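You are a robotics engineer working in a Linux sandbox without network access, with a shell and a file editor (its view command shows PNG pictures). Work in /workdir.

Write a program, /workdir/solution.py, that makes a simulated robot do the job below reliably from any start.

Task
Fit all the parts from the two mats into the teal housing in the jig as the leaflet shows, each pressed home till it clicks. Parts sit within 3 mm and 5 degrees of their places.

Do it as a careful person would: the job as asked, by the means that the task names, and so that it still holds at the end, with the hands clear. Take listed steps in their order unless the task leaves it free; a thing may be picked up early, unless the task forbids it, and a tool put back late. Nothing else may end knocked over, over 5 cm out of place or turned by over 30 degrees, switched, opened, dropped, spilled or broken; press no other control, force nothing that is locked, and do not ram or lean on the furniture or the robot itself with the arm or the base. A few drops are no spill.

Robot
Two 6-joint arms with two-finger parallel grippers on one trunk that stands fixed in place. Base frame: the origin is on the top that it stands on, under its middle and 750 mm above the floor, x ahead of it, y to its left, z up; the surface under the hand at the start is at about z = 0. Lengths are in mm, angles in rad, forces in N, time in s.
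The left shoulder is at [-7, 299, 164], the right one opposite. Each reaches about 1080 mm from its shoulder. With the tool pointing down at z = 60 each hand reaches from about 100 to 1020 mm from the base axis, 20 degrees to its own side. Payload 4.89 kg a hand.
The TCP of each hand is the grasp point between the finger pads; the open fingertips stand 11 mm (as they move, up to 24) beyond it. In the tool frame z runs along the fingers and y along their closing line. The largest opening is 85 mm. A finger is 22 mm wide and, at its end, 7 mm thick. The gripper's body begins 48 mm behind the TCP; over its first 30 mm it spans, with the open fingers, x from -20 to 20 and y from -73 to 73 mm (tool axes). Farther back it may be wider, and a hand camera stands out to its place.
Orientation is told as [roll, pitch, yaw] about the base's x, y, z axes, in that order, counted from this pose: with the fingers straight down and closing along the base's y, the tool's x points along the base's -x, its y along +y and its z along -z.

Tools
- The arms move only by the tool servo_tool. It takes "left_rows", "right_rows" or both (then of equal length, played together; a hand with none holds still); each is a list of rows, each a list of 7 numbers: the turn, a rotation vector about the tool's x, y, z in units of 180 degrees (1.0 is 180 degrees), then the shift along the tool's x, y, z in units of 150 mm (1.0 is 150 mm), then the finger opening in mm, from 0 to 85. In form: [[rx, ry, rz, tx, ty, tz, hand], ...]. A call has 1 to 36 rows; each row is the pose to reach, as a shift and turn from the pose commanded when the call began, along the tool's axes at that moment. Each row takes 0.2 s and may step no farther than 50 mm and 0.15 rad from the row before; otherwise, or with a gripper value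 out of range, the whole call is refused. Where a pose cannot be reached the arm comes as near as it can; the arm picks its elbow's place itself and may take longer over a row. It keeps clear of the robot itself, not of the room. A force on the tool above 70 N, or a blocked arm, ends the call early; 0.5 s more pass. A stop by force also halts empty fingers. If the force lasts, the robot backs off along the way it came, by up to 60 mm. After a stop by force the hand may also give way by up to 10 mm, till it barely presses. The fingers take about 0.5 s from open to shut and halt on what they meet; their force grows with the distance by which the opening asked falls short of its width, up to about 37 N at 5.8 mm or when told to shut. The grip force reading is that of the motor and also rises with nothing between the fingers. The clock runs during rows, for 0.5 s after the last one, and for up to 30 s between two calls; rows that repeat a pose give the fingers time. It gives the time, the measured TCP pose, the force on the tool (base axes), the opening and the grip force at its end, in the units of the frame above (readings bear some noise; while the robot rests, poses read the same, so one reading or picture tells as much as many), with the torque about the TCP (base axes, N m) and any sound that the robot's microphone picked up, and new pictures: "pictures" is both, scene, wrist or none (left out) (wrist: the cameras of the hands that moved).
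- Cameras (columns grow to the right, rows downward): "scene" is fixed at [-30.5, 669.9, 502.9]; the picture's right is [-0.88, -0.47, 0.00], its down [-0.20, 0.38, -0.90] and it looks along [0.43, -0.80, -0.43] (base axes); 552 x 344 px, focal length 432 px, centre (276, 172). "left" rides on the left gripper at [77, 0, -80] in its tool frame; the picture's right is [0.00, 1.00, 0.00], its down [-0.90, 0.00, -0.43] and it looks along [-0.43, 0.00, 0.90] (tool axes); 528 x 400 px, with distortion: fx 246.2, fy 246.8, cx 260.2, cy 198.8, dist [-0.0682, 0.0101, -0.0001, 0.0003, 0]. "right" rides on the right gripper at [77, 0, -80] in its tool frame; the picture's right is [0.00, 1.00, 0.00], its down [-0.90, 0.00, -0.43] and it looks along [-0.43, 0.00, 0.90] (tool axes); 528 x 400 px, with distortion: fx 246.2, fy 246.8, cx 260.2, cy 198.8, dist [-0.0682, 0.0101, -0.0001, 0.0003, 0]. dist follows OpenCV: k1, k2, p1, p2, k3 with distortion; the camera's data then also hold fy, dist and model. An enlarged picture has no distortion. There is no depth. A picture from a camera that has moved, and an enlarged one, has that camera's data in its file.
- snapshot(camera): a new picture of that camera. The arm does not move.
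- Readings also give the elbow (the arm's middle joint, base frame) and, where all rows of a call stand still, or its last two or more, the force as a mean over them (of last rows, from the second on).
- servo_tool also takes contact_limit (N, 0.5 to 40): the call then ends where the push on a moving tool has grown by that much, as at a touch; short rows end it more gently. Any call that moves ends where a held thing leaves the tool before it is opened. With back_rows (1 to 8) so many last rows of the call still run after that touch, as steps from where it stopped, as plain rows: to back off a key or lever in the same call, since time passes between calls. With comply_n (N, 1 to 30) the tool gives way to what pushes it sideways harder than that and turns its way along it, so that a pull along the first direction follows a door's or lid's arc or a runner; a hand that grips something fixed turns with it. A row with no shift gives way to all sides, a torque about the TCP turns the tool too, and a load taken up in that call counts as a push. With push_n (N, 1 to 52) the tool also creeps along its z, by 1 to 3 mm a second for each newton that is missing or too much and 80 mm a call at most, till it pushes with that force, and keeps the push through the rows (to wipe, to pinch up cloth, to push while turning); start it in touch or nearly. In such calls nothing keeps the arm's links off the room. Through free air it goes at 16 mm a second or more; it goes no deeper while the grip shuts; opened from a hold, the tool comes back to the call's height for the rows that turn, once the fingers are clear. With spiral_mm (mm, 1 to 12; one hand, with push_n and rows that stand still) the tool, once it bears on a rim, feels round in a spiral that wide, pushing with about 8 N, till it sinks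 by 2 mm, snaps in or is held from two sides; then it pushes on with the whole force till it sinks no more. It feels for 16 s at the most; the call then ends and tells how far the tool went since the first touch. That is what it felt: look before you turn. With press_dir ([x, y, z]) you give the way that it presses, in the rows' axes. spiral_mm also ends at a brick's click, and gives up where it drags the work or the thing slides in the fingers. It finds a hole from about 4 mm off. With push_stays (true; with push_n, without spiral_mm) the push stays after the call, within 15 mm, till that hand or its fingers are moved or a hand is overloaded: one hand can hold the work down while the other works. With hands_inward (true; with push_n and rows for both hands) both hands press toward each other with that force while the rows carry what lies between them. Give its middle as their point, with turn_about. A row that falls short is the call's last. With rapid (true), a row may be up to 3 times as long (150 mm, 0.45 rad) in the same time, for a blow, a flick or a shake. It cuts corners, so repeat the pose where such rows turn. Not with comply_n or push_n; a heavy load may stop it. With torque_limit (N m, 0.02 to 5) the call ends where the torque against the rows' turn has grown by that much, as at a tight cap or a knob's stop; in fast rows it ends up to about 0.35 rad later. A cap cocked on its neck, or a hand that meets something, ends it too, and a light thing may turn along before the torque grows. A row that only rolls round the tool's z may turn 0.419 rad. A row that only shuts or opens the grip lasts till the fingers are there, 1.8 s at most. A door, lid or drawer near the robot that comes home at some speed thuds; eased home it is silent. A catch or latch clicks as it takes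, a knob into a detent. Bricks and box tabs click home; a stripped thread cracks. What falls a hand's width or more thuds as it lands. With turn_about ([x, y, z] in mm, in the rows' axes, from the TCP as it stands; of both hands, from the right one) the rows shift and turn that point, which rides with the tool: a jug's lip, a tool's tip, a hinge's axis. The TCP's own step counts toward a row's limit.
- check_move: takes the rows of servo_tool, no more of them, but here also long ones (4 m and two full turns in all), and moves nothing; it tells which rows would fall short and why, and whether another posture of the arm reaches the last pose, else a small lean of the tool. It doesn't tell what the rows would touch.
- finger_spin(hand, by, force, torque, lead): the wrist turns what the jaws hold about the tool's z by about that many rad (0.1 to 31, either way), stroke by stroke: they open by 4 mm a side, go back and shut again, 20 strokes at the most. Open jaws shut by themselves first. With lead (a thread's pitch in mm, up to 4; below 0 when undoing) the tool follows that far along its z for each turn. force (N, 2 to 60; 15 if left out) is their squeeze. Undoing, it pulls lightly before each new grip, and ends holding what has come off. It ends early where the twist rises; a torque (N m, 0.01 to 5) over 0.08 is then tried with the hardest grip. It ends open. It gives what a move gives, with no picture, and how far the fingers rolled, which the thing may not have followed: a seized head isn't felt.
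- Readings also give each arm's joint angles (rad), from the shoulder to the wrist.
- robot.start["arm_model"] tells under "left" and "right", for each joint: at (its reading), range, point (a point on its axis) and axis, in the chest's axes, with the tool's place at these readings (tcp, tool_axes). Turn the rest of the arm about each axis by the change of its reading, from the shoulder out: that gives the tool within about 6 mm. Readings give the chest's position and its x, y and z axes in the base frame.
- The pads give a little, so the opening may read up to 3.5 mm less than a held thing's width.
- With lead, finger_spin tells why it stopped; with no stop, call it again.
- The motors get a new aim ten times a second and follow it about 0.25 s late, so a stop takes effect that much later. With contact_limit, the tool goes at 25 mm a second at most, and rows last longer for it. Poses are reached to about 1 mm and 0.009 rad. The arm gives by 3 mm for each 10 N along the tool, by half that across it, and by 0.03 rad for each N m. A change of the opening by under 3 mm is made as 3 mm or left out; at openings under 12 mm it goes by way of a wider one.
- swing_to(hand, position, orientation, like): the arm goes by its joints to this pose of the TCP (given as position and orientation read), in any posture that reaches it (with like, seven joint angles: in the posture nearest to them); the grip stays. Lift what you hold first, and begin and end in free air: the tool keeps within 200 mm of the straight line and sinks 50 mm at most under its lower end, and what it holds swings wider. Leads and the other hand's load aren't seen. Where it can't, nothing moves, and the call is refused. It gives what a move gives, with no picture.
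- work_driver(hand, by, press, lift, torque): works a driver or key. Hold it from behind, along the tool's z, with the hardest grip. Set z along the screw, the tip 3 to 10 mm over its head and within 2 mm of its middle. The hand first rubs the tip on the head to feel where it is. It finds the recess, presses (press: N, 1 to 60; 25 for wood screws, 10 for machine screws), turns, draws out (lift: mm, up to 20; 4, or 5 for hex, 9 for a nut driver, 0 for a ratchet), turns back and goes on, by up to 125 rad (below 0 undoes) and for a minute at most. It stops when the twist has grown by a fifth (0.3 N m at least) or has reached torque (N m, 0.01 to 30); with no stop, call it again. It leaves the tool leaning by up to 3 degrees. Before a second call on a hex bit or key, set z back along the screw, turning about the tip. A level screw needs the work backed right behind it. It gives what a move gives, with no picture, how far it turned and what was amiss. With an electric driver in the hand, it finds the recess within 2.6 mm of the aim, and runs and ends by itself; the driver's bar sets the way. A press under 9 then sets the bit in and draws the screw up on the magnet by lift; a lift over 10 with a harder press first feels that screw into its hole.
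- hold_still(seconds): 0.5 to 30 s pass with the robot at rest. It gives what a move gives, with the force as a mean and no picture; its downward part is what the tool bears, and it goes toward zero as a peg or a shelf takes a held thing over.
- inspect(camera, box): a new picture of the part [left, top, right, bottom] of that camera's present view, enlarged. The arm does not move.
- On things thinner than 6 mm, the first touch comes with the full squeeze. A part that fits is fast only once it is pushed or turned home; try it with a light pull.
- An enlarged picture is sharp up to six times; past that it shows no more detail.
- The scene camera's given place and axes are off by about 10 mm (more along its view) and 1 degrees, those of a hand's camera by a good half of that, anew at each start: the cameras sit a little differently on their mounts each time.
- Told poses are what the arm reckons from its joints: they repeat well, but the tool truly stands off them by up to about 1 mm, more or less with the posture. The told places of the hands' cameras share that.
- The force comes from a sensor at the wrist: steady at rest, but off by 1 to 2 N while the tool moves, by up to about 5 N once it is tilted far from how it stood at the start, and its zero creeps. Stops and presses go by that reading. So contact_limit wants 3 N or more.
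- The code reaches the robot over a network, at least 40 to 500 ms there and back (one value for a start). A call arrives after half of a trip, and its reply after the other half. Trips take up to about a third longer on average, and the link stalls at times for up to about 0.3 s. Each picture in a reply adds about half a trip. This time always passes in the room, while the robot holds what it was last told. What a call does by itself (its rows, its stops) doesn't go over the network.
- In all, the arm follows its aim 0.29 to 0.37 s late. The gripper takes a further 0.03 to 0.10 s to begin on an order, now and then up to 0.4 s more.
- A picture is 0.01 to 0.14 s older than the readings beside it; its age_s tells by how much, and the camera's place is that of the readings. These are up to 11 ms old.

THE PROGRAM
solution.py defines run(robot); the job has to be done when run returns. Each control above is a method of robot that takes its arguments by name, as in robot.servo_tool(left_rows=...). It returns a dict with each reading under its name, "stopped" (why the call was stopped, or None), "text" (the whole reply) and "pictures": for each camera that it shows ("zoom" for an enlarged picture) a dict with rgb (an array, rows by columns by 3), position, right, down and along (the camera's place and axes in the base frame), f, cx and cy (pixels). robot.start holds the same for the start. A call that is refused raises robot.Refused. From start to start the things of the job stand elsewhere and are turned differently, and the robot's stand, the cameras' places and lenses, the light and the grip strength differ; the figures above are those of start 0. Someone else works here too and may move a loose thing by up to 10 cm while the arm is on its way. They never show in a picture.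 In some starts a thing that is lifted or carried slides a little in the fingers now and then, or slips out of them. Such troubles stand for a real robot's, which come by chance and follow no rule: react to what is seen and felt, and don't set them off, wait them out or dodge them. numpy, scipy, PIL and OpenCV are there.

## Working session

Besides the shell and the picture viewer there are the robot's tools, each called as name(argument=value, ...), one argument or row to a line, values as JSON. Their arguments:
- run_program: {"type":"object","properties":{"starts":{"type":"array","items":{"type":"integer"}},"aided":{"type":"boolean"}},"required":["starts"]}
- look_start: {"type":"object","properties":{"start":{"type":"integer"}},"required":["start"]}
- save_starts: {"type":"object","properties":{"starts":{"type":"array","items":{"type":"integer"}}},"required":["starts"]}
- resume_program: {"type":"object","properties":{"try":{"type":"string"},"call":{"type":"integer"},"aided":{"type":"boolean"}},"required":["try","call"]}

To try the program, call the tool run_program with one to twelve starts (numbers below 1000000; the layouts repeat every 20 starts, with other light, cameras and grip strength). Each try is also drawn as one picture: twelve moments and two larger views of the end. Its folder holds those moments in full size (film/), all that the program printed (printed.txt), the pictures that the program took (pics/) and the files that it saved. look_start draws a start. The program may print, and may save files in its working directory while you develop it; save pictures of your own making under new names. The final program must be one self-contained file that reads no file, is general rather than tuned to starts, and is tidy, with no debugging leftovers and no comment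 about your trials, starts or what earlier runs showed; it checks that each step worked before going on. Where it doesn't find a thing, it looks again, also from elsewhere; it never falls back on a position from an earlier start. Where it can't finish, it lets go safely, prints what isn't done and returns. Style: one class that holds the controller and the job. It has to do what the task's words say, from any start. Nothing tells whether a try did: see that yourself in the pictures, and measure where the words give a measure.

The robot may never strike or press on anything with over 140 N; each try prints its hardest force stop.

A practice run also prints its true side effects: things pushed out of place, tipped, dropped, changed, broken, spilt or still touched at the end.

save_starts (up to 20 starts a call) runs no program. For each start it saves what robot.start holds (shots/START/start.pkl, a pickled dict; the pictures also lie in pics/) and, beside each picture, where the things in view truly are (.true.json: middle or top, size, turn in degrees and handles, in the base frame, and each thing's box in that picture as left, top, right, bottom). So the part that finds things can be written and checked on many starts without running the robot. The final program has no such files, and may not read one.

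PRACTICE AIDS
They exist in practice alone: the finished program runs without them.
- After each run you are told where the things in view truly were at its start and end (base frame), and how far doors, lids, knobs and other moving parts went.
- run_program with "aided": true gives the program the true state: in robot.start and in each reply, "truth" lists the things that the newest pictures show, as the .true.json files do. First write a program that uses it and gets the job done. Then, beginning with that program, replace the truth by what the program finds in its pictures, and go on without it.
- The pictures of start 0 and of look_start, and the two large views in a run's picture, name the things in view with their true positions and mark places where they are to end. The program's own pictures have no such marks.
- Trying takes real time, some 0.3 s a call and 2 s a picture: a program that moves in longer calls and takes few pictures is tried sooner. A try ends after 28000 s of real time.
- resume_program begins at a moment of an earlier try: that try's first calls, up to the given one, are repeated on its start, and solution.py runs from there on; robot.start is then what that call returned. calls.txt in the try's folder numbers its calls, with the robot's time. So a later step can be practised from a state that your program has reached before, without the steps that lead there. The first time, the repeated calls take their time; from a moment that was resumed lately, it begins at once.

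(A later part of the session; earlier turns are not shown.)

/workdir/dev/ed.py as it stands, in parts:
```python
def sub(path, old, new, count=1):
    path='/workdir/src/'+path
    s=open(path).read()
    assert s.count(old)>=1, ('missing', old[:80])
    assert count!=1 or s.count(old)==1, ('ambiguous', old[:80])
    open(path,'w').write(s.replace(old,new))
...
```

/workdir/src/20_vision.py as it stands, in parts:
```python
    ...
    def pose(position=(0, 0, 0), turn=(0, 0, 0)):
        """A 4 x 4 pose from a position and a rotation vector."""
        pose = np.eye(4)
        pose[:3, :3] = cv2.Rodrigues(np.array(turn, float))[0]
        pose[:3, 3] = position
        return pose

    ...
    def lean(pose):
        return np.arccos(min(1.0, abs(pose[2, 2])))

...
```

```bash
cd /workdir && cat src/40_job.py
```

```text
    # ------------------------------------------------------- finding the bench

    def overview(self, hand, y):
        """A wide picture of the table in front of the robot, around this y."""
        self.use(hand)
        point = np.array([280, y, 0])
        if not self.viewpoint(hand, point, 430, 0.15, yaw=0, opening=85):
            return None
        return self.photo(hand, point + self.corners((800, 1000)))

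    def find_jig(self):
        """The rough pose of the housing."""
        edges = np.vstack([self.rim(JIG_PLATE, (1, 1, 1)), self.mark_edges('black', JIG_MARKS)])
        middle = np.mean([self.aims[hand][1, 3] for hand in HANDS])
        for y in middle + np.array([0, 300, -300, 600, -600]):
            hand = 'left' if y > -100 else 'right'
            view = self.overview(hand, y)
            if view is None:
                continue
            plane = self.pose((300, y, HOUSING_FLOOR))
            score, jig = self.search(edges, view, plane, 230, np.pi / 2, finest=0.5)[0]
            self.dbg('jig', score, jig[:3, 3], self.heading(jig))  #DBG
            if score > 0.45 and self.viewpoint(hand, jig[:3, 3], 260, 0.3, yaw=0):
                view = self.photo(hand, self.carry(jig, self.corners(HOUSING, 35)))
                planes = [self.raised(jig, rise) @ self.pose(turn=(0, 0, turn))
                          for rise in (-12, -4, 4, 12) for turn in (0, np.pi)]
                pose, share = self.locate(self.housing_edges(), view, planes, 35, 0.08,
                                          (9, 9, 9, 0.02, 0.02, 0.05))
                self.dbg('housing', share, pose[:3, 3], self.heading(pose))  #DBG
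                if share > 0.6:
                    return self.at_height(self.level(pose), HOUSING_FLOOR)
        return None

    def calibrate(self, hand, rough):
        """Find where this hand's camera truly sits and where the hand feels the housing."""
        self.use(hand)
        edges, matches, yaws = self.housing_edges(), [], set()
        for quarter, pitch, ahead, height in ((0, 0.44, 35, 100), (0, 0, 0, 65), (1, 0, 0, 52),
                                              (1, 0, 70, 52), (0, 0, 55, 75), (-1, 0, 70, 52),
                                              (-1, 0, 0, 52)):
            yaw = self.wrist(hand, rough @ DOWN)[1]
            yaw = (quarter - round(yaw / np.pi * 2)) * np.pi / 2
            goal = rough @ self.pose(turn=(0, 0, yaw)) @ self.upright((ahead, 0, height), 0, pitch)
            if not self.approach(hand, goal, goal[:3, 3] - (0, 0, height), opening=85):
                continue
            view = self.photo(hand, self.carry(rough, self.corners(HOUSING, 14)))
            planes = [self.raised(rough, rise) for rise in range(-21, 22, 3)]
            pose, share = self.locate(edges, view, planes, 35, 0.05, (9, 9, 9, 0.03, 0.03, 0.03))
            self.dbg('  cal', hand, quarter, share, pose[:3, 3])  #DBG
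            if share > 0.6:
                matches.append(self.match(edges, view, pose, 2))
                yaws.add(quarter)
        if len(matches) < 3 or len(yaws) < 2:
            return

        def adjust(floor, doubt):
            def residuals(state):
                slips = state[13:].reshape(-1, 3)
                misfits = [self.misfit(match, rough @ self.pose(state[7:10] + slip, state[10:13]),
                                       state[:7]) for match, slip in zip(matches, slips)]
                priors = [*(30 * slips.ravel()), 3000 * state[6], (state[9] - floor) / doubt]
                return np.concatenate(misfits + [priors])

            state = np.zeros(13 + 3 * len(matches))
            for tolerances in ((1e3, 1e3, 30), (10, 3, 3)):
                state = self.solve(residuals, state, tolerances)
            self.offsets[hand] = state[:7]
            self.housings[hand] = rough @ self.pose(state[7:10], state[10:13])
            self.dbg('  offsets', state[:3], state[3:7] * 1000, self.housings[hand][:3, 3], state[10:13] * 1000, np.median(np.abs(residuals(state))), np.abs(state[13:]).max())  #DBG

        adjust(0, 1.0)
        floor = self.feel_floor(hand)
        if floor is not None:
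            adjust(floor - rough[2, 3], 0.003)

    def feel_floor(self, hand):
        """Touch the housing's floor in its largest pocket; gives its height."""
        def fingertips():
            return self.carry(self.tool(hand), self.finger_points(0))[:, 2].min()

        pocket = max(self.parts, key=lambda part: part.size[:2].prod())
        point = self.carry(self.housings[hand], pocket.place)
        goal = self.upright(point + (0, 0, self.tip(0) + 12), self.heading(self.aims[hand] @ DOWN))
        if not self.approach(hand, goal, point + (0, 0, 12), opening=0):
            return None
        self.lift(hand, point[2] + 4 - fingertips(), stride=5)
        self.lift(hand, -8, stride=0.4, contact_limit=4)
        self.dbg('  touch', self.tool(hand), fingertips(), self.force(hand))  #DBG
        floor = fingertips() if self.reading['stopped'] else None
        self.lift(hand, 30)
        return floor

    def scan(self, point, height=420):
        """Detailed pictures of the table around a point, to look for parts in; one or none."""
        point, tile = np.array([*point[:2], SUPPORTS[0]]), height * np.array([0.41, 0.48])
        for hand in self.hands_for(point):
            self.use(hand)
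            if self.viewpoint(hand, point, height, 0.1, yaw=0, opening=85):
                view = self.stitch([self.photo(hand, point + shift + self.corners(tile, 5))
                                    for shift in self.corners(tile)])
                view.point, view.extent = point, 0.45 * height
                self.dbg_scan(view)  #DBG
                return [view]
        return []

    def scan_mats(self):
        """Find the blue mats beside the housing and scan each of them."""
        y = self.jig[1, 3]
        for side in (1, -1):
            plane = self.pose((280, y + 230 * side, SUPPORTS[1]))
            view = self.overview(self.hands_for(plane[:3, 3])[0], plane[1, 3])
            if view is not None:
                image, covered = self.flatten(view, plane, 120, 0.5)
                blue = covered & (image[..., 2] > 1.6 * image[..., 0] + 10)
                _, _, stats, middles = cv2.connectedComponentsWithStats(blue.astype(np.uint8))
                if len(stats) > 1:
                    middle = middles[1 + stats[1:, cv2.CC_STAT_AREA].argmax()]
                    plane = plane @ self.pose((*(2 * (middle - 120)), 0))
            self.dbg('mat', plane[:3, 3])  #DBG
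            self.mats += self.scan(plane[:3, 3])
        for part in self.parts:
            part.leads = self.leads(part, self.mats)
            if part.leads:
                part.stand = part.leads[0]

    def hands_for(self, *points):
        """The calibrated hands, the one that reaches these points most easily first."""
        def strain(hand):
            radii = np.array([np.linalg.norm(point[:2] - self.base(hand)) for point in points])
            return np.abs(radii - radii.clip(*REACH)).sum(), radii[0]

        return sorted(self.housings, key=strain)

    # ----------------------------------------------------------- finding parts

    def look_at(self, hand, part, guesses, extent, sweep, needed, leaning=False):
        """Locate a part from close above, or on a slant if glare leaves a doubt; else None."""
        guess, tilt = guesses[0], 0.12 if leaning else 0.02
        height = max(TRAVEL + 80 - guess[2, 3], 1.6 * np.linalg.norm(part.size[:2]) + 19)
        for slant in (0.08, 0.4):
            if not self.viewpoint(hand, guess[:3, 3], height, slant=slant):
                part.failures.append(hand)
                break
            view = self.photo(hand, self.carry(guess, self.corners(part.size, 0.8 * extent)))
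            pose, share = self.locate(part.edges, view, guesses, extent, sweep,
                                      (3, 3, 0.7, tilt, tilt, 0.1), 5 if leaning else 1)
            self.dbg_look('  look', part, view, pose, share)  #DBG
            if share > needed:
                return Record(hand=hand, pose=pose, view=view)
            if share < needed - 0.25:
                break
        return None

    def leads(self, part, scans, leans=()):
        """The likeliest poses of a part in some scans, leaving out where others are fitted."""
        taken = [self.carry(self.jig, other.place) for other in self.parts
                 if other.name in self.fitted and np.hypot(*np.subtract(other.place, part.place)[:2]) > 8]
        peaks = self.distinct([
            (score, pose) for view in scans for lean in ((0, 0, 0), *leans) for score, pose in
            self.search(part.edges, view, self.pose(view.point + (0, 0, part.size[2]), lean),
                        view.extent, np.pi, 5, 420 / view.extent)
            if all(np.hypot(*(pose[:2, 3] - place[:2])) > 4 for place in taken)], 5)
        self.dbg('  peaks', part.name, *['%.2f(%d,%d,%d)' % (s, *p[:2, 3], np.degrees(self.lean(p))) for s, p in peaks])  #DBG
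        return [pose for score, pose in peaks if score > max(0.4, 0.75 * peaks[0][0])]

    def follow(self, part, leads, leans=()):
        """Check leads from close up until one of them is the part."""
        for lead in leads:
            hands = self.hands_for(lead[:3, 3], self.carry(self.jig, part.place))
            hand = min(hands, key=part.failures.count)
            self.use(hand)
            guesses = [self.at_height(self.level(lead), bottom + part.size[2]) @ self.pose(turn=lean)
                       for lean in ((0, 0, 0), *leans) for bottom in (*SUPPORTS, 7, 16, 20)]
            found = self.look_at(hand, part, guesses, 12, 0.25, 0.78, bool(leans))
            if found:
                found.pose = self.rested(part, found.pose)
                return found
        return None

    def find(self, part):
        """Look for a part where it should be, then close around there, then all over the bench."""
        found = self.follow(part, part.leads)
        if part.last_seen is None and part.leads:
            part.last_seen = part.leads[0][:3, 3]
        if not found and part.last_seen is not None:
            found = self.follow(part, self.leads(part, self.scan(part.last_seen, 190), LEANS), LEANS)
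        middle = self.jig[:3, 3]
        places = [part.last_seen, *(mat.point for mat in self.mats), middle]
        places += [middle + (x, y, 0) for y in (130, -130, 330, -330) for x in (-150, 60)]
        for place in places:
            if not found and place is not None:
                found = self.follow(part, self.leads(part, self.scan(place)))
        if found:
            bottom = found.pose[2, 3] - part.size[2]
            if not part.handled and not self.lean(found.pose) and abs(bottom - SUPPORTS[0]) < 4:
                part.stand = self.raised(found.pose, SUPPORTS[0] - bottom)
            part.leads, part.last_seen = [], found.pose[:3, 3]
        return found

    def rested(self, part, pose):
        """The pose made level, unless the part clearly leans."""
        limit = max(0.05, 2.4 / np.linalg.norm(part.size[:2]))
        return pose if self.lean(pose) > limit else self.level(pose)

    @staticmethod
    def on_stand(part, pose):
        return (part.stand is not None and np.abs(pose - part.stand)[:3, :3].max() < 0.05
                and np.hypot(*(pose - part.stand)[:2, 3]) < 1.5)

    # ---------------------------------------------------------- handling parts

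    def choose_grip(self, part, found):
        """The best grip with which the hand gets to the part and to its home, or None."""
        hand, pose = found.hand, found.pose
        home = self.housings[hand] @ part.home

        def effort(option):
            twist = max(abs(self.wrist(hand, frame @ option[1])[1]) for frame in (pose, home))
            return (option[0] + 0.1 * twist + 10 * (twist > 2.9)
                    + 3 * part.failures.count(option[2]))

        self.move(hand, opening=part.size[:2].min() + 8, pause=2)
        for cost, grasp, width in sorted(self.grips(part, hand, pose), key=effort)[:150]:
            if self.plan(hand, pose @ grasp, home @ grasp):
                self.dbg('  cost', cost)  #DBG
                return Record(hand=hand, grasp=grasp, width=width)
        part.failures.append(hand)
        return None

    def look_again(self, part, found):
        """Take a second, slanting look at a part, which tells its height; gives its pose."""
        hand, pose = found.hand, found.pose
        first = self.eye(found.view)[0][:3, 3] - pose[:3, 3]
        starts = [self.pose(first / first[2] * rise) @ pose for rise in np.arange(-10, 11, 2)]
        view = self.photo(hand, np.vstack([self.carry(start, self.corners(part.size, 3))
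                                           for start in starts]))
        tilt = 0.01 if self.on_stand(part, pose) else 0.04
        seen, share = self.locate(part.edges, view, starts, 2.5, 0.03, (1, 1, 0.3, tilt, tilt, 0.02))
        self.dbg_look('  again', part, view, seen, share)  #DBG
        if share < 0.6:
            return None
        second = self.eye(view)[0][:3, 3] - seen[:3, 3]
        rays = np.c_[first / first[2], second / second[2]]
        parallax, apart = rays[:, 0] - rays[:, 1], seen[:3, 3] - pose[:3, 3]
        doubt = (parallax @ parallax / 0.3 ** 2 + 1 / 3 ** 2) ** -0.5
        rise = parallax @ (apart - apart[2] * rays[:, 1]) * (doubt / 0.3) ** 2 - apart[2]
        seen = self.rested(part, seen)
        floor = self.housings[hand][2, 3] - HOUSING_FLOOR
        gap = min(np.add(SUPPORTS, floor + part.size[2] - seen[2, 3] - rise), key=abs)
        self.dbg('  support', seen[2, 3] + rise - part.size[2], gap, doubt, np.degrees(self.lean(seen)))  #DBG
        if abs(gap) < 3.5 * doubt and not self.lean(seen):
            rise += gap * doubt ** 2 / (doubt ** 2 + 0.16)
        return self.pose(rays[:, 1] * rise) @ seen

    def pick(self, part, found):
        """Take a part up; tells whether it is in the hand."""
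        hand, held = found.hand, self.choose_grip(part, found)
        if not held:
            return False
        width, height = held.width, TRAVEL + 60 * self.lean(found.pose)
        if not self.travel(hand, [self.at_height(found.pose @ held.grasp, height)],
                           opening=width + 8):
            return False
        pose = self.look_again(part, found)
        if pose is None:
            return False
        goal = pose @ held.grasp
        self.dbg('  grasp', held.grasp @ DOWN, width)  #DBG
        part.handled = True
        self.move(hand, self.at_height(goal, height - 8))
        grounded = not self.move(hand, goal, stride=2, contact_limit=4)
        if not grounded:
            self.settle(hand, goal, 0.4)
        held.grasp = np.linalg.inv(pose) @ self.tool(hand)
        self.dbg('  bite', self.bite(part, held.grasp, width), grounded, self.force(hand))  #DBG
        if self.bite(part, held.grasp, width) > -0.5:
            push = {'push_n': 5} if grounded else {}
            self.move(hand, opening=width + 2, pause=2 * grounded, **push)
            self.move(hand, opening=width - (6.5 if grounded else 4.5), pause=2, **push)
            self.dbg('  grip', self.reading[hand + '_opening'], self.reading[hand + '_gripper_force'], self.reading[hand + '_contact_force'])  #DBG
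            self.held = held
        self.move(hand, self.at_height(self.aims[hand], height), stride=5)
        if not self.holding():
            part.failures.append(width)
            self.let_go()
        return self.held is not None

    def holding(self):
        held = self.held
        return (held is not None and abs(self.reading[held.hand + '_opening'] - held.width) < 3.6
                and self.reading[held.hand + '_gripper_force'] > 4)

    def let_go(self):
        """Open the hand; whatever it still holds is first lowered on to what lies below."""
        if self.held is not None:
            hand = self.held.hand
            if self.holding():
                self.lift(hand, self.tip(self.held.width) - self.aims[hand][2, 3], stride=2,
                          contact_limit=4)
            self.move(hand, opening=self.held.width + 5, pause=2)
            self.held = None

    def look_in_hand(self, part, held):
        """Measure how the part sits between the fingers; tells whether it was seen."""
        hand = held.hand
        expected = self.tool(hand) @ np.linalg.inv(held.grasp)
        view = self.photo(hand, self.carry(expected, self.corners(part.size, 5)))
        expected = view.tool @ np.linalg.inv(held.grasp)
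        spread = (0.4, 0.4, 0.3, 0.02, 0.02, 0.02)
        pose, _ = self.locate(part.edges, view, [expected], 6, 0.1, spread)
        pose, share = self.refine(part.edges, view, pose, spread, expected)
        self.dbg_look('  inhand', part, view, pose, share, expected)  #DBG
        if share > 0.5:
            held.grasp = np.linalg.inv(pose) @ view.tool
        return share > 0.5

    def set_down(self, part):
        """Carry the held part over its place and let it go just above; tells whether it did."""
        held, hand = self.held, self.held.hand
        home = self.housings[hand] @ part.home
        relief = self.padded(self.relief, 1.0)

        def goal(rise):
            height = self.drop_height(part, held.grasp, held.width, relief)
            return self.raised(home, height + rise) @ held.grasp

        arrived = self.travel(hand, [goal(9)] * 2, stride=25) and self.holding()
        if arrived:
            self.look_in_hand(part, held)
            self.move(hand, goal(9))
            self.move(hand, goal(0), stride=2, contact_limit=5)
            self.dbg('  lower', self.drop_height(part, held.grasp, held.width, relief), self.reading['stopped'])  #DBG
            if self.holding():
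                self.settle(hand, goal(0), 0.25)
            self.dbg('  release', np.linalg.inv(home) @ self.tool(hand) @ np.linalg.inv(held.grasp), self.reading[hand + '_contact_force'])  #DBG
            self.move(hand, opening=held.width + 5, pause=2)
            self.held = None
        self.let_go()
        part.last_seen = self.tool(hand)[:3, 3]
        return arrived

    def look_in_housing(self, hand, part):
        """Locate a part at or near its place, with its error and its corners' worst miss."""
        home = self.housings[hand] @ part.home
        rest = self.raised(home, REST_HEIGHT)
        found = self.look_at(hand, part, [rest], 9, 0.3, 0.6)
        if found:
            found.error = np.linalg.inv(home) @ found.pose
            corners = self.corners(part.size)
            found.miss = np.hypot(*(self.carry(found.error, corners) - corners).T[:2]).max()
            self.dbg('  lies', found.error, 'miss', found.miss)  #DBG
        return found

    def hover(self, hand, pose, options):
        """Bring the fingertips over a part by the easiest poke; gives the tool's goal on it."""
        twist = self.wrist(hand, self.aims[hand])[1]
        for _, poke, opening in sorted(options, key=lambda option: option[0] + 0.1 * abs(
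                self.wrist(hand, pose @ option[1])[1] - twist)):
            goal = pose @ poke
            route = self.plan(hand, goal)
            if route:
                self.dbg('  poke', poke[:3, 3], self.lean(poke), opening)  #DBG
                route[-1] = self.raised(goal, 12)
                return goal if self.move(hand, *route, pause=1, opening=opening) else None
        return None

    def slide(self, part, found, wiggle):
        """Slide a part that lies askew into its place under the lightly pressing fingertips."""
        hand, pose = found.hand, self.level(found.pose)
        home = self.housings[hand] @ part.home
        error, ahead = self.level(found.error), 0
        if part.size[0] > 5 * part.size[1] and abs(self.heading(error)) > 0.03:
            ahead = np.copysign(0.3 * part.size[0], self.heading(error) * error[1, 3])
        goal = self.hover(hand, pose, self.pokes(part, part.home @ error, (0, 12, 24, 36), ahead))
        if goal is None:
            return
        self.move(hand, self.raised(goal, 2 + 12 * self.lean(found.pose)), stride=3, contact_limit=4)
        self.move(hand, pause=4, push_n=3)
        start = np.linalg.inv(pose) @ self.aims[hand]
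        home = self.at_height(self.level(home), pose[2, 3])
        ring = [(np.cos(angle), np.sin(angle), 0) for angle in np.arange(7) * np.pi / 3]
        sway = 2 / np.linalg.norm(part.size[:2])
        shifts = [self.pose(wiggle * np.array(step), (0, 0, wiggle * sway * (-1) ** index))
                  for index, step in enumerate(ring if wiggle else [])]
        self.move(hand, *(home @ shift @ start for shift in (np.eye(4), *shifts, np.eye(4))),
                  stride=1.5, swing=0.02, pause=1, push_n=3)
        self.dbg('  slid', np.linalg.inv(home @ start) @ self.tool(hand), np.array(self.reading[hand + '_contact_force']), self.reading.get('heard', ''))  #DBG
        self.lift(hand, 15, stride=4)

    def press(self, hand, part):
        """Press on a part with the shut fingers until it clicks or the force gets too high."""
        goal = self.hover(hand, self.housings[hand] @ part.home, self.pokes(part, part.home))
        if goal is None:
            return
        above = self.raised(goal, REST_HEIGHT + 2.5)
        self.move(hand, above, stride=3)
        self.settle(hand, above, 0.5)
        idle = self.force(hand)
        trace = []  #DBG
        for _ in range(14):
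            self.lift(hand, -1.5, stride=0.75)
            trace.append('%.1f:%.0f%s' % (self.tool(hand)[2, 3] - goal[2, 3], self.force(hand) - idle, self.reading.get('heard', '')))  #DBG
            if self.clicked or self.force(hand) - idle > 27:
                break
        self.dbg('  press', *trace, 'c%d' % self.robot.calls)  #DBG
        self.lift(hand, 25, stride=5)

    def seat(self, hand, part):
        """Set right a part that lies at its place and press it; tells whether it is home."""
        tolerance, wiggle = 1.4, 0
        part.failures.append('seat')
        for _ in range(9):
            found = self.look_in_housing(hand, part)
            if not found or self.clicked and found.miss < 3:
                break
            self.clicked = False
            if found.miss > tolerance or wiggle:
                self.slide(part, found, wiggle)
                tolerance += 0.3
                if not wiggle:
                    continue
            if not self.clicked:
                self.press(hand, part)
            wiggle = 1.0
        return self.clicked

    def fit(self, part):
        """Bring a part home, starting over from wherever it lies after a mishap."""
        self.clicked = False
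        for _ in range(8):
            found = self.find(part)
            if not found:
                return False
            error = np.linalg.inv(self.housings[found.hand] @ part.home) @ found.pose
            near = np.linalg.norm(error[:2, 3]) < 8 and np.linalg.norm(self.turn_of(error)) < 0.3
            if near and 'seat' not in part.failures[-1:] or (
                    self.pick(part, found) and self.set_down(part)):
                if self.seat(found.hand, part):
                    return True
        return False

    def prepare(self):
        """Find the housing and the mats; tells whether a hand can work there."""
        self.jig = self.find_jig()
        if self.jig is not None:
            for hand in sorted(HANDS, key=lambda hand: hand in self.parked):
                self.calibrate(hand, self.jig)
        if self.housings:
            self.scan_mats()
            self.dbg_state()  #DBG
        return bool(self.housings)

    def run(self):
        try:
            for part in self.parts if self.prepare() else []:
                self.dbg('==', part.name, self.reading['clock'], 'c%d' % self.robot.calls)  #DBG
                if not self.fit(part):
                    self.dbg('RESULT', part.name, False)  #DBG
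                    self.stamp_part(self.relief, part)  #DBG
                    continue  #DBG
                    break
                self.dbg('RESULT', part.name, True)  #DBG
                self.fitted.append(part.name)
                self.stamp_part(self.relief, part)
        except self.robot.Refused as refusal:
            print('The robot refused a move:', refusal)
        self.let_go()
        for hand in HANDS:
            self.park(hand)
        missing = [part.name for part in self.parts if part.name not in self.fitted]
        print('Not fitted: ' + ', '.join(missing) if missing else 'All parts clicked home.')
```

```bash
cd /workdir && cat src/80_debug.py src/90_tail.py dev/build.sh dev/ed.py dev/e3.py dev/ev.py; ls dev runs; nproc
```

```text
    dbg_pictures = 0

    def dbg(self, *items):
        out = []
        with np.printoptions(precision=2, suppress=True):
            for x in items:
                if isinstance(x, np.ndarray) and x.shape == (4, 4):
                    x = '%s deg%s' % (x[:3, 3].round(2), np.degrees(self.turn_of(x)).round(1))
                elif isinstance(x, (float, np.floating)):
                    x = '%.2f' % x
                out.append(str(x))
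        with open('log.txt', 'a') as f:
            print(*out, file=f)

    def dbg_move(self, hand, piece):
        r = self.reading
        extra = {k: v for k, v in r.items() if not k.startswith(('left', 'right', 'chest')) and k not in ('stops so far', 'text', 'clock', 'stopped', 'pictures', 'truth')}
        if r['stopped'] or (extra and extra != {'heard': 'snap'}):
            self.dbg('    !', 'c%d' % self.robot.calls, (r['stopped'] or '')[:75], {k[:40]: str(v)[:90] for k, v in extra.items() if not k.startswith('stopped')})

    def dbg_scan(self, view):
        import pickle
        pickle.dump(Record(**{**vars(view), 'image': view.image.astype(np.uint8), 'offset': self.offsets[view.hand]}), open('scan%03d.pkl' % self.dbg_pictures, 'wb'))

    def dbg_state(self):
        import pickle
        pickle.dump(dict(start=self.robot.start, offsets=self.offsets, housings=self.housings, jig=self.jig), open('state.pkl', 'wb'))

    def dbg_look(self, tag, part, view, pose, share, expected=None):
        import pickle
        self.dbg(tag, '#%d c%d' % (view.number, self.robot.calls), share, pose if expected is None else np.linalg.inv(expected) @ pose)
        d = {k: v for k, v in vars(view).items() if k not in ('image', 'rgb')}
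        pickle.dump(dict(d, png=cv2.imencode('.png', view.rgb)[1], offset=self.offsets[view.hand], part=part.name, pose=pose, tag=tag.strip(), share=share, expected=expected, housing=self.housings.get(view.hand)), open('v%03d.pkl' % view.number, 'wb'))


class Counted:
    def __init__(self, robot, start=None, calls=0):
        self.real, self.start, self.calls, self.Refused = robot, start or robot.start, calls, robot.Refused

    def __getattr__(self, name):
        self.calls += 1
        return getattr(self.real, name)


def restore(robot, run, call, fitted, active=None):
    import pickle, glob
    run = sorted(glob.glob('/workdir/runs/%s*' % run))[0]
    state = pickle.load(open(run + '/state.pkl', 'rb'))
    self = Assembler(Counted(robot, state['start'], call))
    self.reading = robot.start
    self.aims = {hand: self.tool(hand) for hand in HANDS}
    self.openings = {hand: min(85.0, self.reading[hand + '_opening']) for hand in HANDS}
    self.offsets, self.housings, self.jig = (state[k] for k in ('offsets', 'housings', 'jig'))
    self.parked = {h for h in HANDS if self.aims[h][2, 3] > 600 and self.aims[h][0, 3] < 100}
    for f in sorted(glob.glob(run + '/scan*.pkl'))[:2]:
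        view = pickle.load(open(f, 'rb'))
        view.image = view.image.astype(np.float32)
        view.extent = 189
        self.mats.append(view)
    for part in self.parts:
        part.leads = self.leads(part, self.mats)
        part.stand = part.leads[0] if part.leads else None
    for part in self.parts[:fitted]:
        self.fitted.append(part.name)
        self.stamp_part(self.relief, part)
    return self, {part.name: part for part in self.parts}


def run(robot):
    robot = Counted(robot)  #DBG
    Assembler(robot).run()
#!/bin/bash
cd /workdir
if [ "$1" = final ]; then
  cat $(ls src/[0-9]*.py | grep -v debug) | grep -v '#DBG' > solution.py
elif [ -n "$1" ]; then
  cat src/[0-8]*.py "$1" > solution.py
else
  cat src/[0-9]*.py > solution.py
fi
python3 -m py_compile solution.py && wc -l solution.py
def sub(path, old, new, count=1):
    path='/workdir/src/'+path
    s=open(path).read()
    assert s.count(old)>=1, ('missing', old[:80])
    assert count!=1 or s.count(old)==1, ('ambiguous', old[:80])
    open(path,'w').write(s.replace(old,new))
def method(path, name, text):
    """replace a whole method (with decorators) by text ('' deletes it)"""
    import re
    path='/workdir/src/'+path
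    L=open(path).read().split('\n')
    i=[k for k,l in enumerate(L) if l.startswith('    def %s('%name)]
    assert len(i)==1,(name,i)
    a=b=i[0]
    while L[a-1].startswith('    @'): a-=1
    b+=1
    while b<len(L) and (L[b].startswith('        ') or L[b]==''): b+=1
    L[a:b]=(text.strip('\n').split('\n')+['']) if text else []
    open(path,'w').write('\n'.join(L))

class Dropper(Assembler):
    def set_down(self, part):
        if self.jig[1, 3] < 300 and not getattr(part, 'dropped', False):
            part.dropped = True
            rng = self.__dict__.setdefault('rng', np.random.default_rng(int(abs(self.jig[0, 3]) * 1000)))
            hand, held = self.held.hand, self.held
            goal = self.at_height(self.housings[hand] @ part.home @ held.grasp, TRAVEL)
            self.move(hand, self.at_height(self.aims[hand], TRAVEL))
            poses = self.path(hand, [goal], 25, 0.14)[:36]
            k = int(rng.uniform(0.1, 0.8) * len(poses))
            rows = self.rows(hand, poses[:k + 2], held.width - 4.5)
            for row in rows[hand + '_rows'][k:]:
                row[6] = min(85, held.width + 6)
            self.reading = self.robot.servo_tool(**rows)
            self.aims[hand], self.openings[hand] = self.tool(hand), min(85, held.width + 6)
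            self.dbg('  DROP', self.tool(hand)[:3, 3], self.reading.get('heard'), 'c%d' % self.robot.calls)
            self.held = None
            part.last_seen = self.tool(hand)[:3, 3]
            return False
        return super().set_down(part)

    def find(self, part):
        part.finds = getattr(part, 'finds', 0) + 1
        if self.jig[1, 3] < 300 and part.last_seen is not None:
            return self.find_in(part, self.scan(part.last_seen)) if part.finds < 6 else None
        return super().find(part)


def run(robot):
    Dropper(Counted(robot)).run()
import sys,glob,re
for p in sys.argv[1:]:
  for d in sorted(glob.glob('/workdir/runs/%s*'%p)):
    try: t=open(d+'/log.txt').read()
    except: continue
    out=[]
    for blk in t.split('\n== ')[1:]:
        name=re.match(r'[a-z\- ]+',blk).group(0).strip()
        n=dict(peaks=blk.count('peaks'),grip=blk.count('  grip '),slid=blk.count('slid'),press=blk.count('  press'),left=blk.count('left the tool'))
        ok='True' in blk.split('RESULT')[-1]
        s=''.join(' %s%d'%(k,v) for k,v in n.items() if v>(0 if k in('slid','left') else 1))
        if s or not ok: out.append(name+s+('' if ok else ' FAILED'))
    print(d.split('/')[-1],'; '.join(out))
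dev:
a.png
b.png
brief.sh
build.sh
cal0.pkl
cal1.py
drops.py
e1.py
e2.py
e3.py
e4.py
e5.py
ed.py
ev.py
fit1.npy
fit1.py
fit2.npy
fit2.py
geo.py
hous2.py
hous_v.png
jig.py
lay.py
lay2.py
leaf0.png
leaf1.png
leaf2.png
lib.py
m_left0.png
m_left1.png
m_scene0.png
m_scene1.png
model0.py
mont.py
multi.py
parts0.py
parts1.pkl
parts1.py
parts2.py
parts_t.png
rim.py
show.py
sil.py
src_021
src_031
sum.sh
v.py
zb.py
zb2.py
zb3.py
zb4.py

runs:
002_start1
003_start0
004_start0
005_start0
006_start0
007_start0
008_start0
009_start0
010_start0
011_start0
012_start0
013_start0
014_start0
015_start0
016_start0
017_start0
018_start0
019_start0
020_start1
020_start10
020_start2
020_start3
021_start1
021_start10
021_start13
021_start16
021_start2
021_start3
022_start15
023_start15
023_start4
023_start5
023_start6
023_start7
023_start8
024_start11
024_start12
024_start14
024_start15
024_start17
024_start9
025_start15
026_start15
027_start15
028_start15
029_start15
030_start15
031_start18
031_start19
031_start20
031_start21
031_start22
031_start23
031_start29
031_start31
031_start32
031_start34
031_start35
031_start37
032_start22
033_start22
2
```

```bash
cd /workdir && python3 - <<'E'
exec(open('dev/ed.py').read())
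sub('20_vision.py', "return np.arccos(min(1.0, abs(pose[2, 2])))", "return np.arccos(round(abs(pose[2, 2]), 9))")
E
dev/build.sh
```

```text
1279 solution.py
```

run_program(
  starts=[19,31,35,20],
)

```text
start 19: the program ran to its end; ended at 1231 s after 869 calls; force stops 0; side effects: none; picture: runs/034_start19/film.png
truly, at the start (base frame, mm): main camera middle [380.0, 192.0, 15.0], turned -82.0 degrees; wide-angle camera middle [372.0, 245.0, 14.0], turned -82.0 degrees; earpiece speaker middle [365.0, 297.0, 14.0], turned -82.0 degrees; selfie camera middle [359.0, 345.0, 14.0], turned -82.0 degrees; headphone socket middle [281.0, 336.0, 14.0], turned -82.0 degrees; mainboard middle [294.0, -105.0, 13.0], turned -62.0 degrees; battery pack middle [291.0, 190.0, 14.0], turned -82.0 degrees; side key module middle [233.0, -173.0, 13.0], turned -62.0 degrees; aerial module middle [255.0, -216.0, 13.0], turned -62.0 degrees; buzzer motor middle [190.0, 223.0, 13.0], turned -82.0 degrees; loudspeaker middle [197.0, 167.0, 14.0], turned -82.0 degrees; charging board middle [126.0, -193.0, 14.0], turned -62.0 degrees; shield can middle [351.0, -213.0, 12.0], turned -62.0 degrees; charging coil middle [290.0, 275.0, 12.0], turned -82.0 degrees; link board middle [202.0, -135.0, 12.0], turned -62.0 degrees; short cover plate middle [169.0, -263.0, 12.0], turned -62.0 degrees
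truly, at the end (base frame, mm): main camera middle [375.0, 54.0, 15.0], turned -91.0 degrees; wide-angle camera middle [354.0, 54.0, 15.0], turned -90.0 degrees; earpiece speaker middle [380.0, 31.0, 14.0], turned -90.0 degrees; selfie camera middle [380.0, 14.0, 14.0], turned -92.0 degrees; battery pack middle [301.0, 38.0, 14.0], turned -90.0 degrees; aerial module middle [281.0, 3.0, 13.0], turned -90.0 degrees; buzzer motor middle [255.0, 55.0, 14.0], turned -90.0 degrees; loudspeaker middle [239.0, 53.0, 14.0], turned -89.0 degrees; charging board middle [245.0, 16.0, 14.0], turned -90.0 degrees; shield can middle [354.0, 15.0, 17.0], turned -91.0 degrees; charging coil middle [303.0, 39.0, 18.0], turned -90.0 degrees; link board middle [301.0, 3.0, 17.0], turned -90.0 degrees; long cover plate middle [239.0, 30.0, 18.0], turned -90.0 degrees
All parts clicked home.

start 31: the program ran to its end; ended at 1185 s after 869 calls; force stops 0; side effects: none; picture: runs/034_start31/film.png
truly, at the start (base frame, mm): main camera middle [406.0, 205.0, 15.0], turned -91.0 degrees; wide-angle camera middle [407.0, 259.0, 14.0], turned -91.0 degrees; earpiece speaker middle [408.0, 311.0, 14.0], turned -91.0 degrees; selfie camera middle [408.0, 359.0, 14.0], turned -91.0 degrees; mainboard middle [344.0, -153.0, 13.0], turned -99.0 degrees; battery pack middle [318.0, 216.0, 14.0], turned -91.0 degrees; side key module middle [254.0, -172.0, 13.0], turned -99.0 degrees; aerial module middle [247.0, -219.0, 13.0], turned -99.0 degrees; loudspeaker middle [222.0, 208.0, 14.0], turned -91.0 degrees; charging board middle [157.0, -124.0, 14.0], turned -99.0 degrees; card reader middle [334.0, -220.0, 12.0], turned -99.0 degrees; shield can middle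 [325.0, -274.0, 12.0], turned -99.0 degrees; charging coil middle [329.0, 300.0, 12.0], turned -91.0 degrees; link board middle [252.0, -123.0, 12.0], turned -99.0 degrees; short cover plate middle [150.0, -206.0, 12.0], turned -99.0 degrees; long cover plate middle [224.0, 342.0, 12.0], turned -91.0 degrees
truly, at the end (base frame, mm): main camera middle [375.0, 54.0, 15.0], turned -91.0 degrees; wide-angle camera middle [354.0, 54.0, 15.0], turned -90.0 degrees; earpiece speaker middle [380.0, 31.0, 14.0], turned -90.0 degrees; selfie camera middle [379.0, 13.0, 14.0], turned -89.0 degrees; battery pack middle [300.0, 38.0, 14.0], turned -90.0 degrees; aerial module middle [280.0, 2.0, 13.0], turned -90.0 degrees; buzzer motor middle [255.0, 55.0, 14.0], turned -90.0 degrees; loudspeaker middle [239.0, 52.0, 14.0], turned -90.0 degrees; charging board middle [245.0, 15.0, 14.0], turned -90.0 degrees; charging coil middle [302.0, 38.0, 18.0], turned -90.0 degrees; link board middle [300.0, 2.0, 17.0], turned -90.0 degrees; long cover plate middle [239.0, 30.0, 18.0], turned -90.0 degrees
All parts clicked home.

start 35: the program ran to its end; ended at 1296 s after 1984 calls; force stops 0; side effects: none; picture: runs/034_start35/film.png
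truly, at the start (base frame, mm): main camera middle [294.0, 672.0, 15.0], turned -104.0 degrees; wide-angle camera middle [308.0, 724.0, 14.0], turned -104.0 degrees; earpiece speaker middle [321.0, 774.0, 14.0], turned -104.0 degrees; selfie camera middle [333.0, 821.0, 14.0], turned -104.0 degrees; headphone socket middle [258.0, 842.0, 14.0], turned -104.0 degrees; mainboard middle [342.0, 360.0, 13.0], turned -81.0 degrees; battery pack middle [211.0, 703.0, 14.0], turned -104.0 degrees; side key module middle [261.0, 315.0, 13.0], turned -81.0 degrees; aerial module middle [269.0, 268.0, 13.0], turned -81.0 degrees; buzzer motor middle [130.0, 772.0, 13.0], turned -104.0 degrees; loudspeaker middle [116.0, 718.0, 14.0], turned -104.0 degrees; card reader middle [352.0, 292.0, 12.0], turned -81.0 degrees; shield can middle [360.0, 239.0, 12.0], turned -81.0 degrees; charging coil middle [242.0, 782.0, 12.0], turned -104.0 degrees; link board middle [244.0, 361.0, 12.0], turned -81.0 degrees; long cover plate middle [149.0, 847.0, 12.0], turned -104.0 degrees
truly, at the end (base frame, mm): main camera middle [375.0, 554.0, 15.0], turned -89.0 degrees; wide-angle camera middle [354.0, 554.0, 15.0], turned -90.0 degrees; earpiece speaker middle [380.0, 531.0, 14.0], turned -90.0 degrees; selfie camera middle [379.0, 513.0, 14.0], turned -90.0 degrees; headphone socket middle [378.0, 501.0, 14.0], turned -90.0 degrees; mainboard middle [354.0, 519.0, 13.0], turned -90.0 degrees; battery pack middle [300.0, 538.0, 14.0], turned -90.0 degrees; aerial module middle [281.0, 502.0, 13.0], turned -90.0 degrees; buzzer motor middle [255.0, 555.0, 14.0], turned -88.0 degrees; loudspeaker middle [239.0, 552.0, 14.0], turned -89.0 degrees; charging board middle [245.0, 515.0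, 14.0], turned -90.0 degrees; card reader middle [354.0, 531.0, 17.0], turned -89.0 degrees; charging coil middle [302.0, 538.0, 18.0], turned -90.0 degrees; link board middle [301.0, 502.0, 17.0], turned -90.0 degrees; short cover plate middle [378.0, 520.0, 18.0], turned -90.0 degrees; long cover plate middle [239.0, 530.0, 18.0], turned -90.0 degrees
All parts clicked home.

start 20: the program ran to its end; ended at 1420 s after 877 calls; force stops 0; side effects: none; picture: runs/034_start20/film.png
truly, at the start (base frame, mm): main camera middle [362.0, 87.0, 15.0], turned -91.0 degrees; wide-angle camera middle [362.0, 141.0, 14.0], turned -91.0 degrees; earpiece speaker middle [363.0, 193.0, 14.0], turned -91.0 degrees; selfie camera middle [363.0, 241.0, 14.0], turned -91.0 degrees; headphone socket middle [285.0, 244.0, 14.0], turned -91.0 degrees; mainboard middle [388.0, -229.0, 13.0], turned -88.0 degrees; battery pack middle [274.0, 98.0, 14.0], turned -91.0 degrees; side key module middle [304.0, -264.0, 13.0], turned -88.0 degrees; aerial module middle [306.0, -312.0, 13.0], turned -88.0 degrees; buzzer motor middle [178.0, 145.0, 13.0], turned -91.0 degrees; loudspeaker middle [178.0, 89.0, 14.0], turned -91.0 degrees; charging board middle [198.0, -237.0, 14.0], turned -88.0 degrees; card reader middle [391.0, -296.0, 12.0], turned -88.0 degrees; shield can middle [393.0, -350.0, 12.0], turned -88.0 degrees; charging coil middle [285.0, 182.0, 12.0], turned -91.0 degrees; link board middle [292.0, -217.0, 12.0], turned -88.0 degrees
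truly, at the end (base frame, mm): mainboard middle [354.0, -81.0, 13.0], turned -90.0 degrees; battery pack middle [301.0, -62.0, 14.0], turned -90.0 degrees; aerial module middle [281.0, -98.0, 13.0], turned -90.0 degrees; buzzer motor middle [255.0, -45.0, 14.0], turned -90.0 degrees; loudspeaker middle [239.0, -48.0, 14.0], turned -89.0 degrees; charging board middle [245.0, -85.0, 14.0], turned -89.0 degrees; card reader middle [354.0, -69.0, 17.0], turned -90.0 degrees; charging coil middle [303.0, -62.0, 18.0], turned -90.0 degrees; link board middle [301.0, -98.0, 17.0], turned -90.0 degrees; long cover plate middle [239.0, -70.0, 18.0], turned -90.0 degrees
All parts clicked home.
```

```bash
cd /workdir && python3 dev/ev.py 034; grep -h '! ' runs/034*/log.txt | cut -c1-260 | sort | uniq -c | sort -rn | head -40
```

```text
034_start19 side key slid1
034_start20 earpiece grip2 left1; side key slid2 press2
034_start31 battery grip2; link board slid1
034_start35 charging board peaks5
      1     ! off c935 [-0.49  0.12  7.99] deg[ 0.1 -0.  -0.1] [254.2 547.5  57.2] clock: 722.3
      1     ! off c863 [0.1  0.61 5.2 ] deg[0.1 0.  0.1] [238.6  30.1  62.2] clock: 1218.0
      1     ! off c863 [0.03 0.81 7.  ] deg[-0.   0.1 -0. ] [238.2  30.2  59.8] clock: 1172.4
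      1     ! off c827 [ 0.41 -0.33  6.12] deg[0.  0.3 0. ] [377.8 -80.7  60.3] clock: 1327.7
      1     ! off c819 [ 0.48 -0.14  6.66] deg[ 0.1  0.1 -0. ] [378.5  19.   59.5] clock: 1145.8
      1     ! off c818 [ 0.38 -0.71  6.4 ] deg[0.1 0.1 0. ] [377.3  19.8  60.4] clock: 1100.5
      1     ! off c706 [ 0.3  -0.56  9.2 ] deg[ 0.1  0.1 -0.3] [300.2 -62.7  56. ] clock: 1131.5
      1     ! off c696 [ 0.43 -0.64  6.16] deg[0. 0. 0.] [301.1  37.3  59.1] clock: 978.3
      1     ! off c681 [ 0.03 -0.5   6.36] deg[ 0.1  0.1 -0.1] [300.2  37.2  58.9] clock: 918.4
      1     ! off c680 [0.37 0.66 5.4 ] deg[-0.1  0.1  0. ] [353.  519.5  57.7] clock: 450.4
      1     ! off c627 [ 0.31 -0.49  5.5 ] deg[-0.   0.2 -0. ] [353.6 -85.4  61.1] clock: 1009.1
      1     ! off c565 [ 1.62 -0.64 10.81] deg[ 0.  -0.3 -0. ] [318.  -97.8  54.1] clock: 911.3
      1     ! off c562 [ 0.69 -0.47  6.62] deg[0. 0. 0.] [318.5   1.9  56.5] clock: 809.3
      1     ! off c541 [ 0.38 -0.15  7.92] deg[ 0.2 -0.   0.1] [318.6   2.4  54.7] clock: 747.9
      1     ! off c500 [ 0.22 -0.3   5.5 ] deg[ 0. -0. -0.] [280.2   2.3  57.7] clock: 698.8
      1     ! off c473 [0.39 0.17 6.28] deg[ 0.  -0.  -0.1] [239.2 -48.4  58.6] clock: 764.6
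      1     ! off c434 [-0.52  0.11  6.  ] deg[ 0.1  0.  -0. ] [255.5 -46.2  58.2] clock: 712.0
      1     ! off c395 [-1.69 -0.19  6.07] deg[ 0.  -0.1  0. ] [377.5 -95.9  60.9] clock: 658.5
      1     ! off c261 [-0.29  0.31  6.6 ] deg[-0.1  0.1 -0. ] [375.8  53.1  60.3] clock: 401.2
      1     ! off c252 [0.44 0.49 9.4 ] deg[ 0.2  0.  -0.2] [374.5 -46.6  57.6] clock: 439.6
      1     ! off c250 [-0.26  0.3  10.5 ] deg[0.1 0.1 0.1] [375.1  53.4  57.7] clock: 354.7
      1     ! off c214 [-0.19 -0.14  7.38] deg[ 0.1 -0.  -0.1] [354.3 -46.6  58.6] clock: 390.3
      1     ! off c1829 [0.41 0.7  5.24] deg[-0.2  0.1 -0. ] [376.7 520.4  61.1] clock: 1215.4
      1     ! off c176 [0.41 0.35 6.32] deg[-0.2  0.1 -0. ] [353.8  18.8  57. ] clock: 291.1
      1     ! off c1740 [-0.    0.37  5.46] deg[-0.   0.1  0. ] [291.7 502.9  60.2] clock: 1161.1
      1     ! off c170 [0.27 0.45 6.38] deg[-0.1  0.1  0. ] [353.8 -80.9  56.9] clock: 316.3
      1     ! off c164 [0.09 0.23 6.6 ] deg[-0.1  0.2 -0. ] [353.3  19.1  56.7] clock: 241.4
      1     ! off c1382 [1.   0.64 5.39] deg[-0. -0.  0.] [299.9 538.   59.8] clock: 991.0
      1     ! off c132 [1.18 0.84 5.21] deg[ 0.  -0.1  0. ] [253.   15.2  58.9] clock: 226.8
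      1     ! off c126 [ 1.22 -0.38  5.52] deg[ 0.2 -0.  -0.1] [251.5  15.5  58.6] clock: 198.4
      1     ! off c107 [  5.11 -22.8   74.53] deg[ 0. -0. -0.] [299.1 531.2 101.9] clock: 102.3
      1     ! c64 stopped in row 15 (right hand): the force on the tool changed by as much as {}
      1     ! c63 stopped in row 18 (left hand): the force on the tool changed by as much as  {}
      1     ! c63 stopped in row 14 (right hand): the force on the tool changed by as much as {}
      1     ! c36 stopped in row 15 (left hand): the force on the tool changed by as much as  {}
      1     ! c34 stopped in row 17 (left hand): the force on the tool changed by as much as  {}
      1     ! c34 stopped in row 16 (right hand): the force on the tool changed by as much as {}
      1     ! c33 stopped in row 16 (left hand): the force on the tool changed by as much as  {}
      1     ! c270 stopped in row 8 (left hand): the held thing left the tool; the commanded p {}
```

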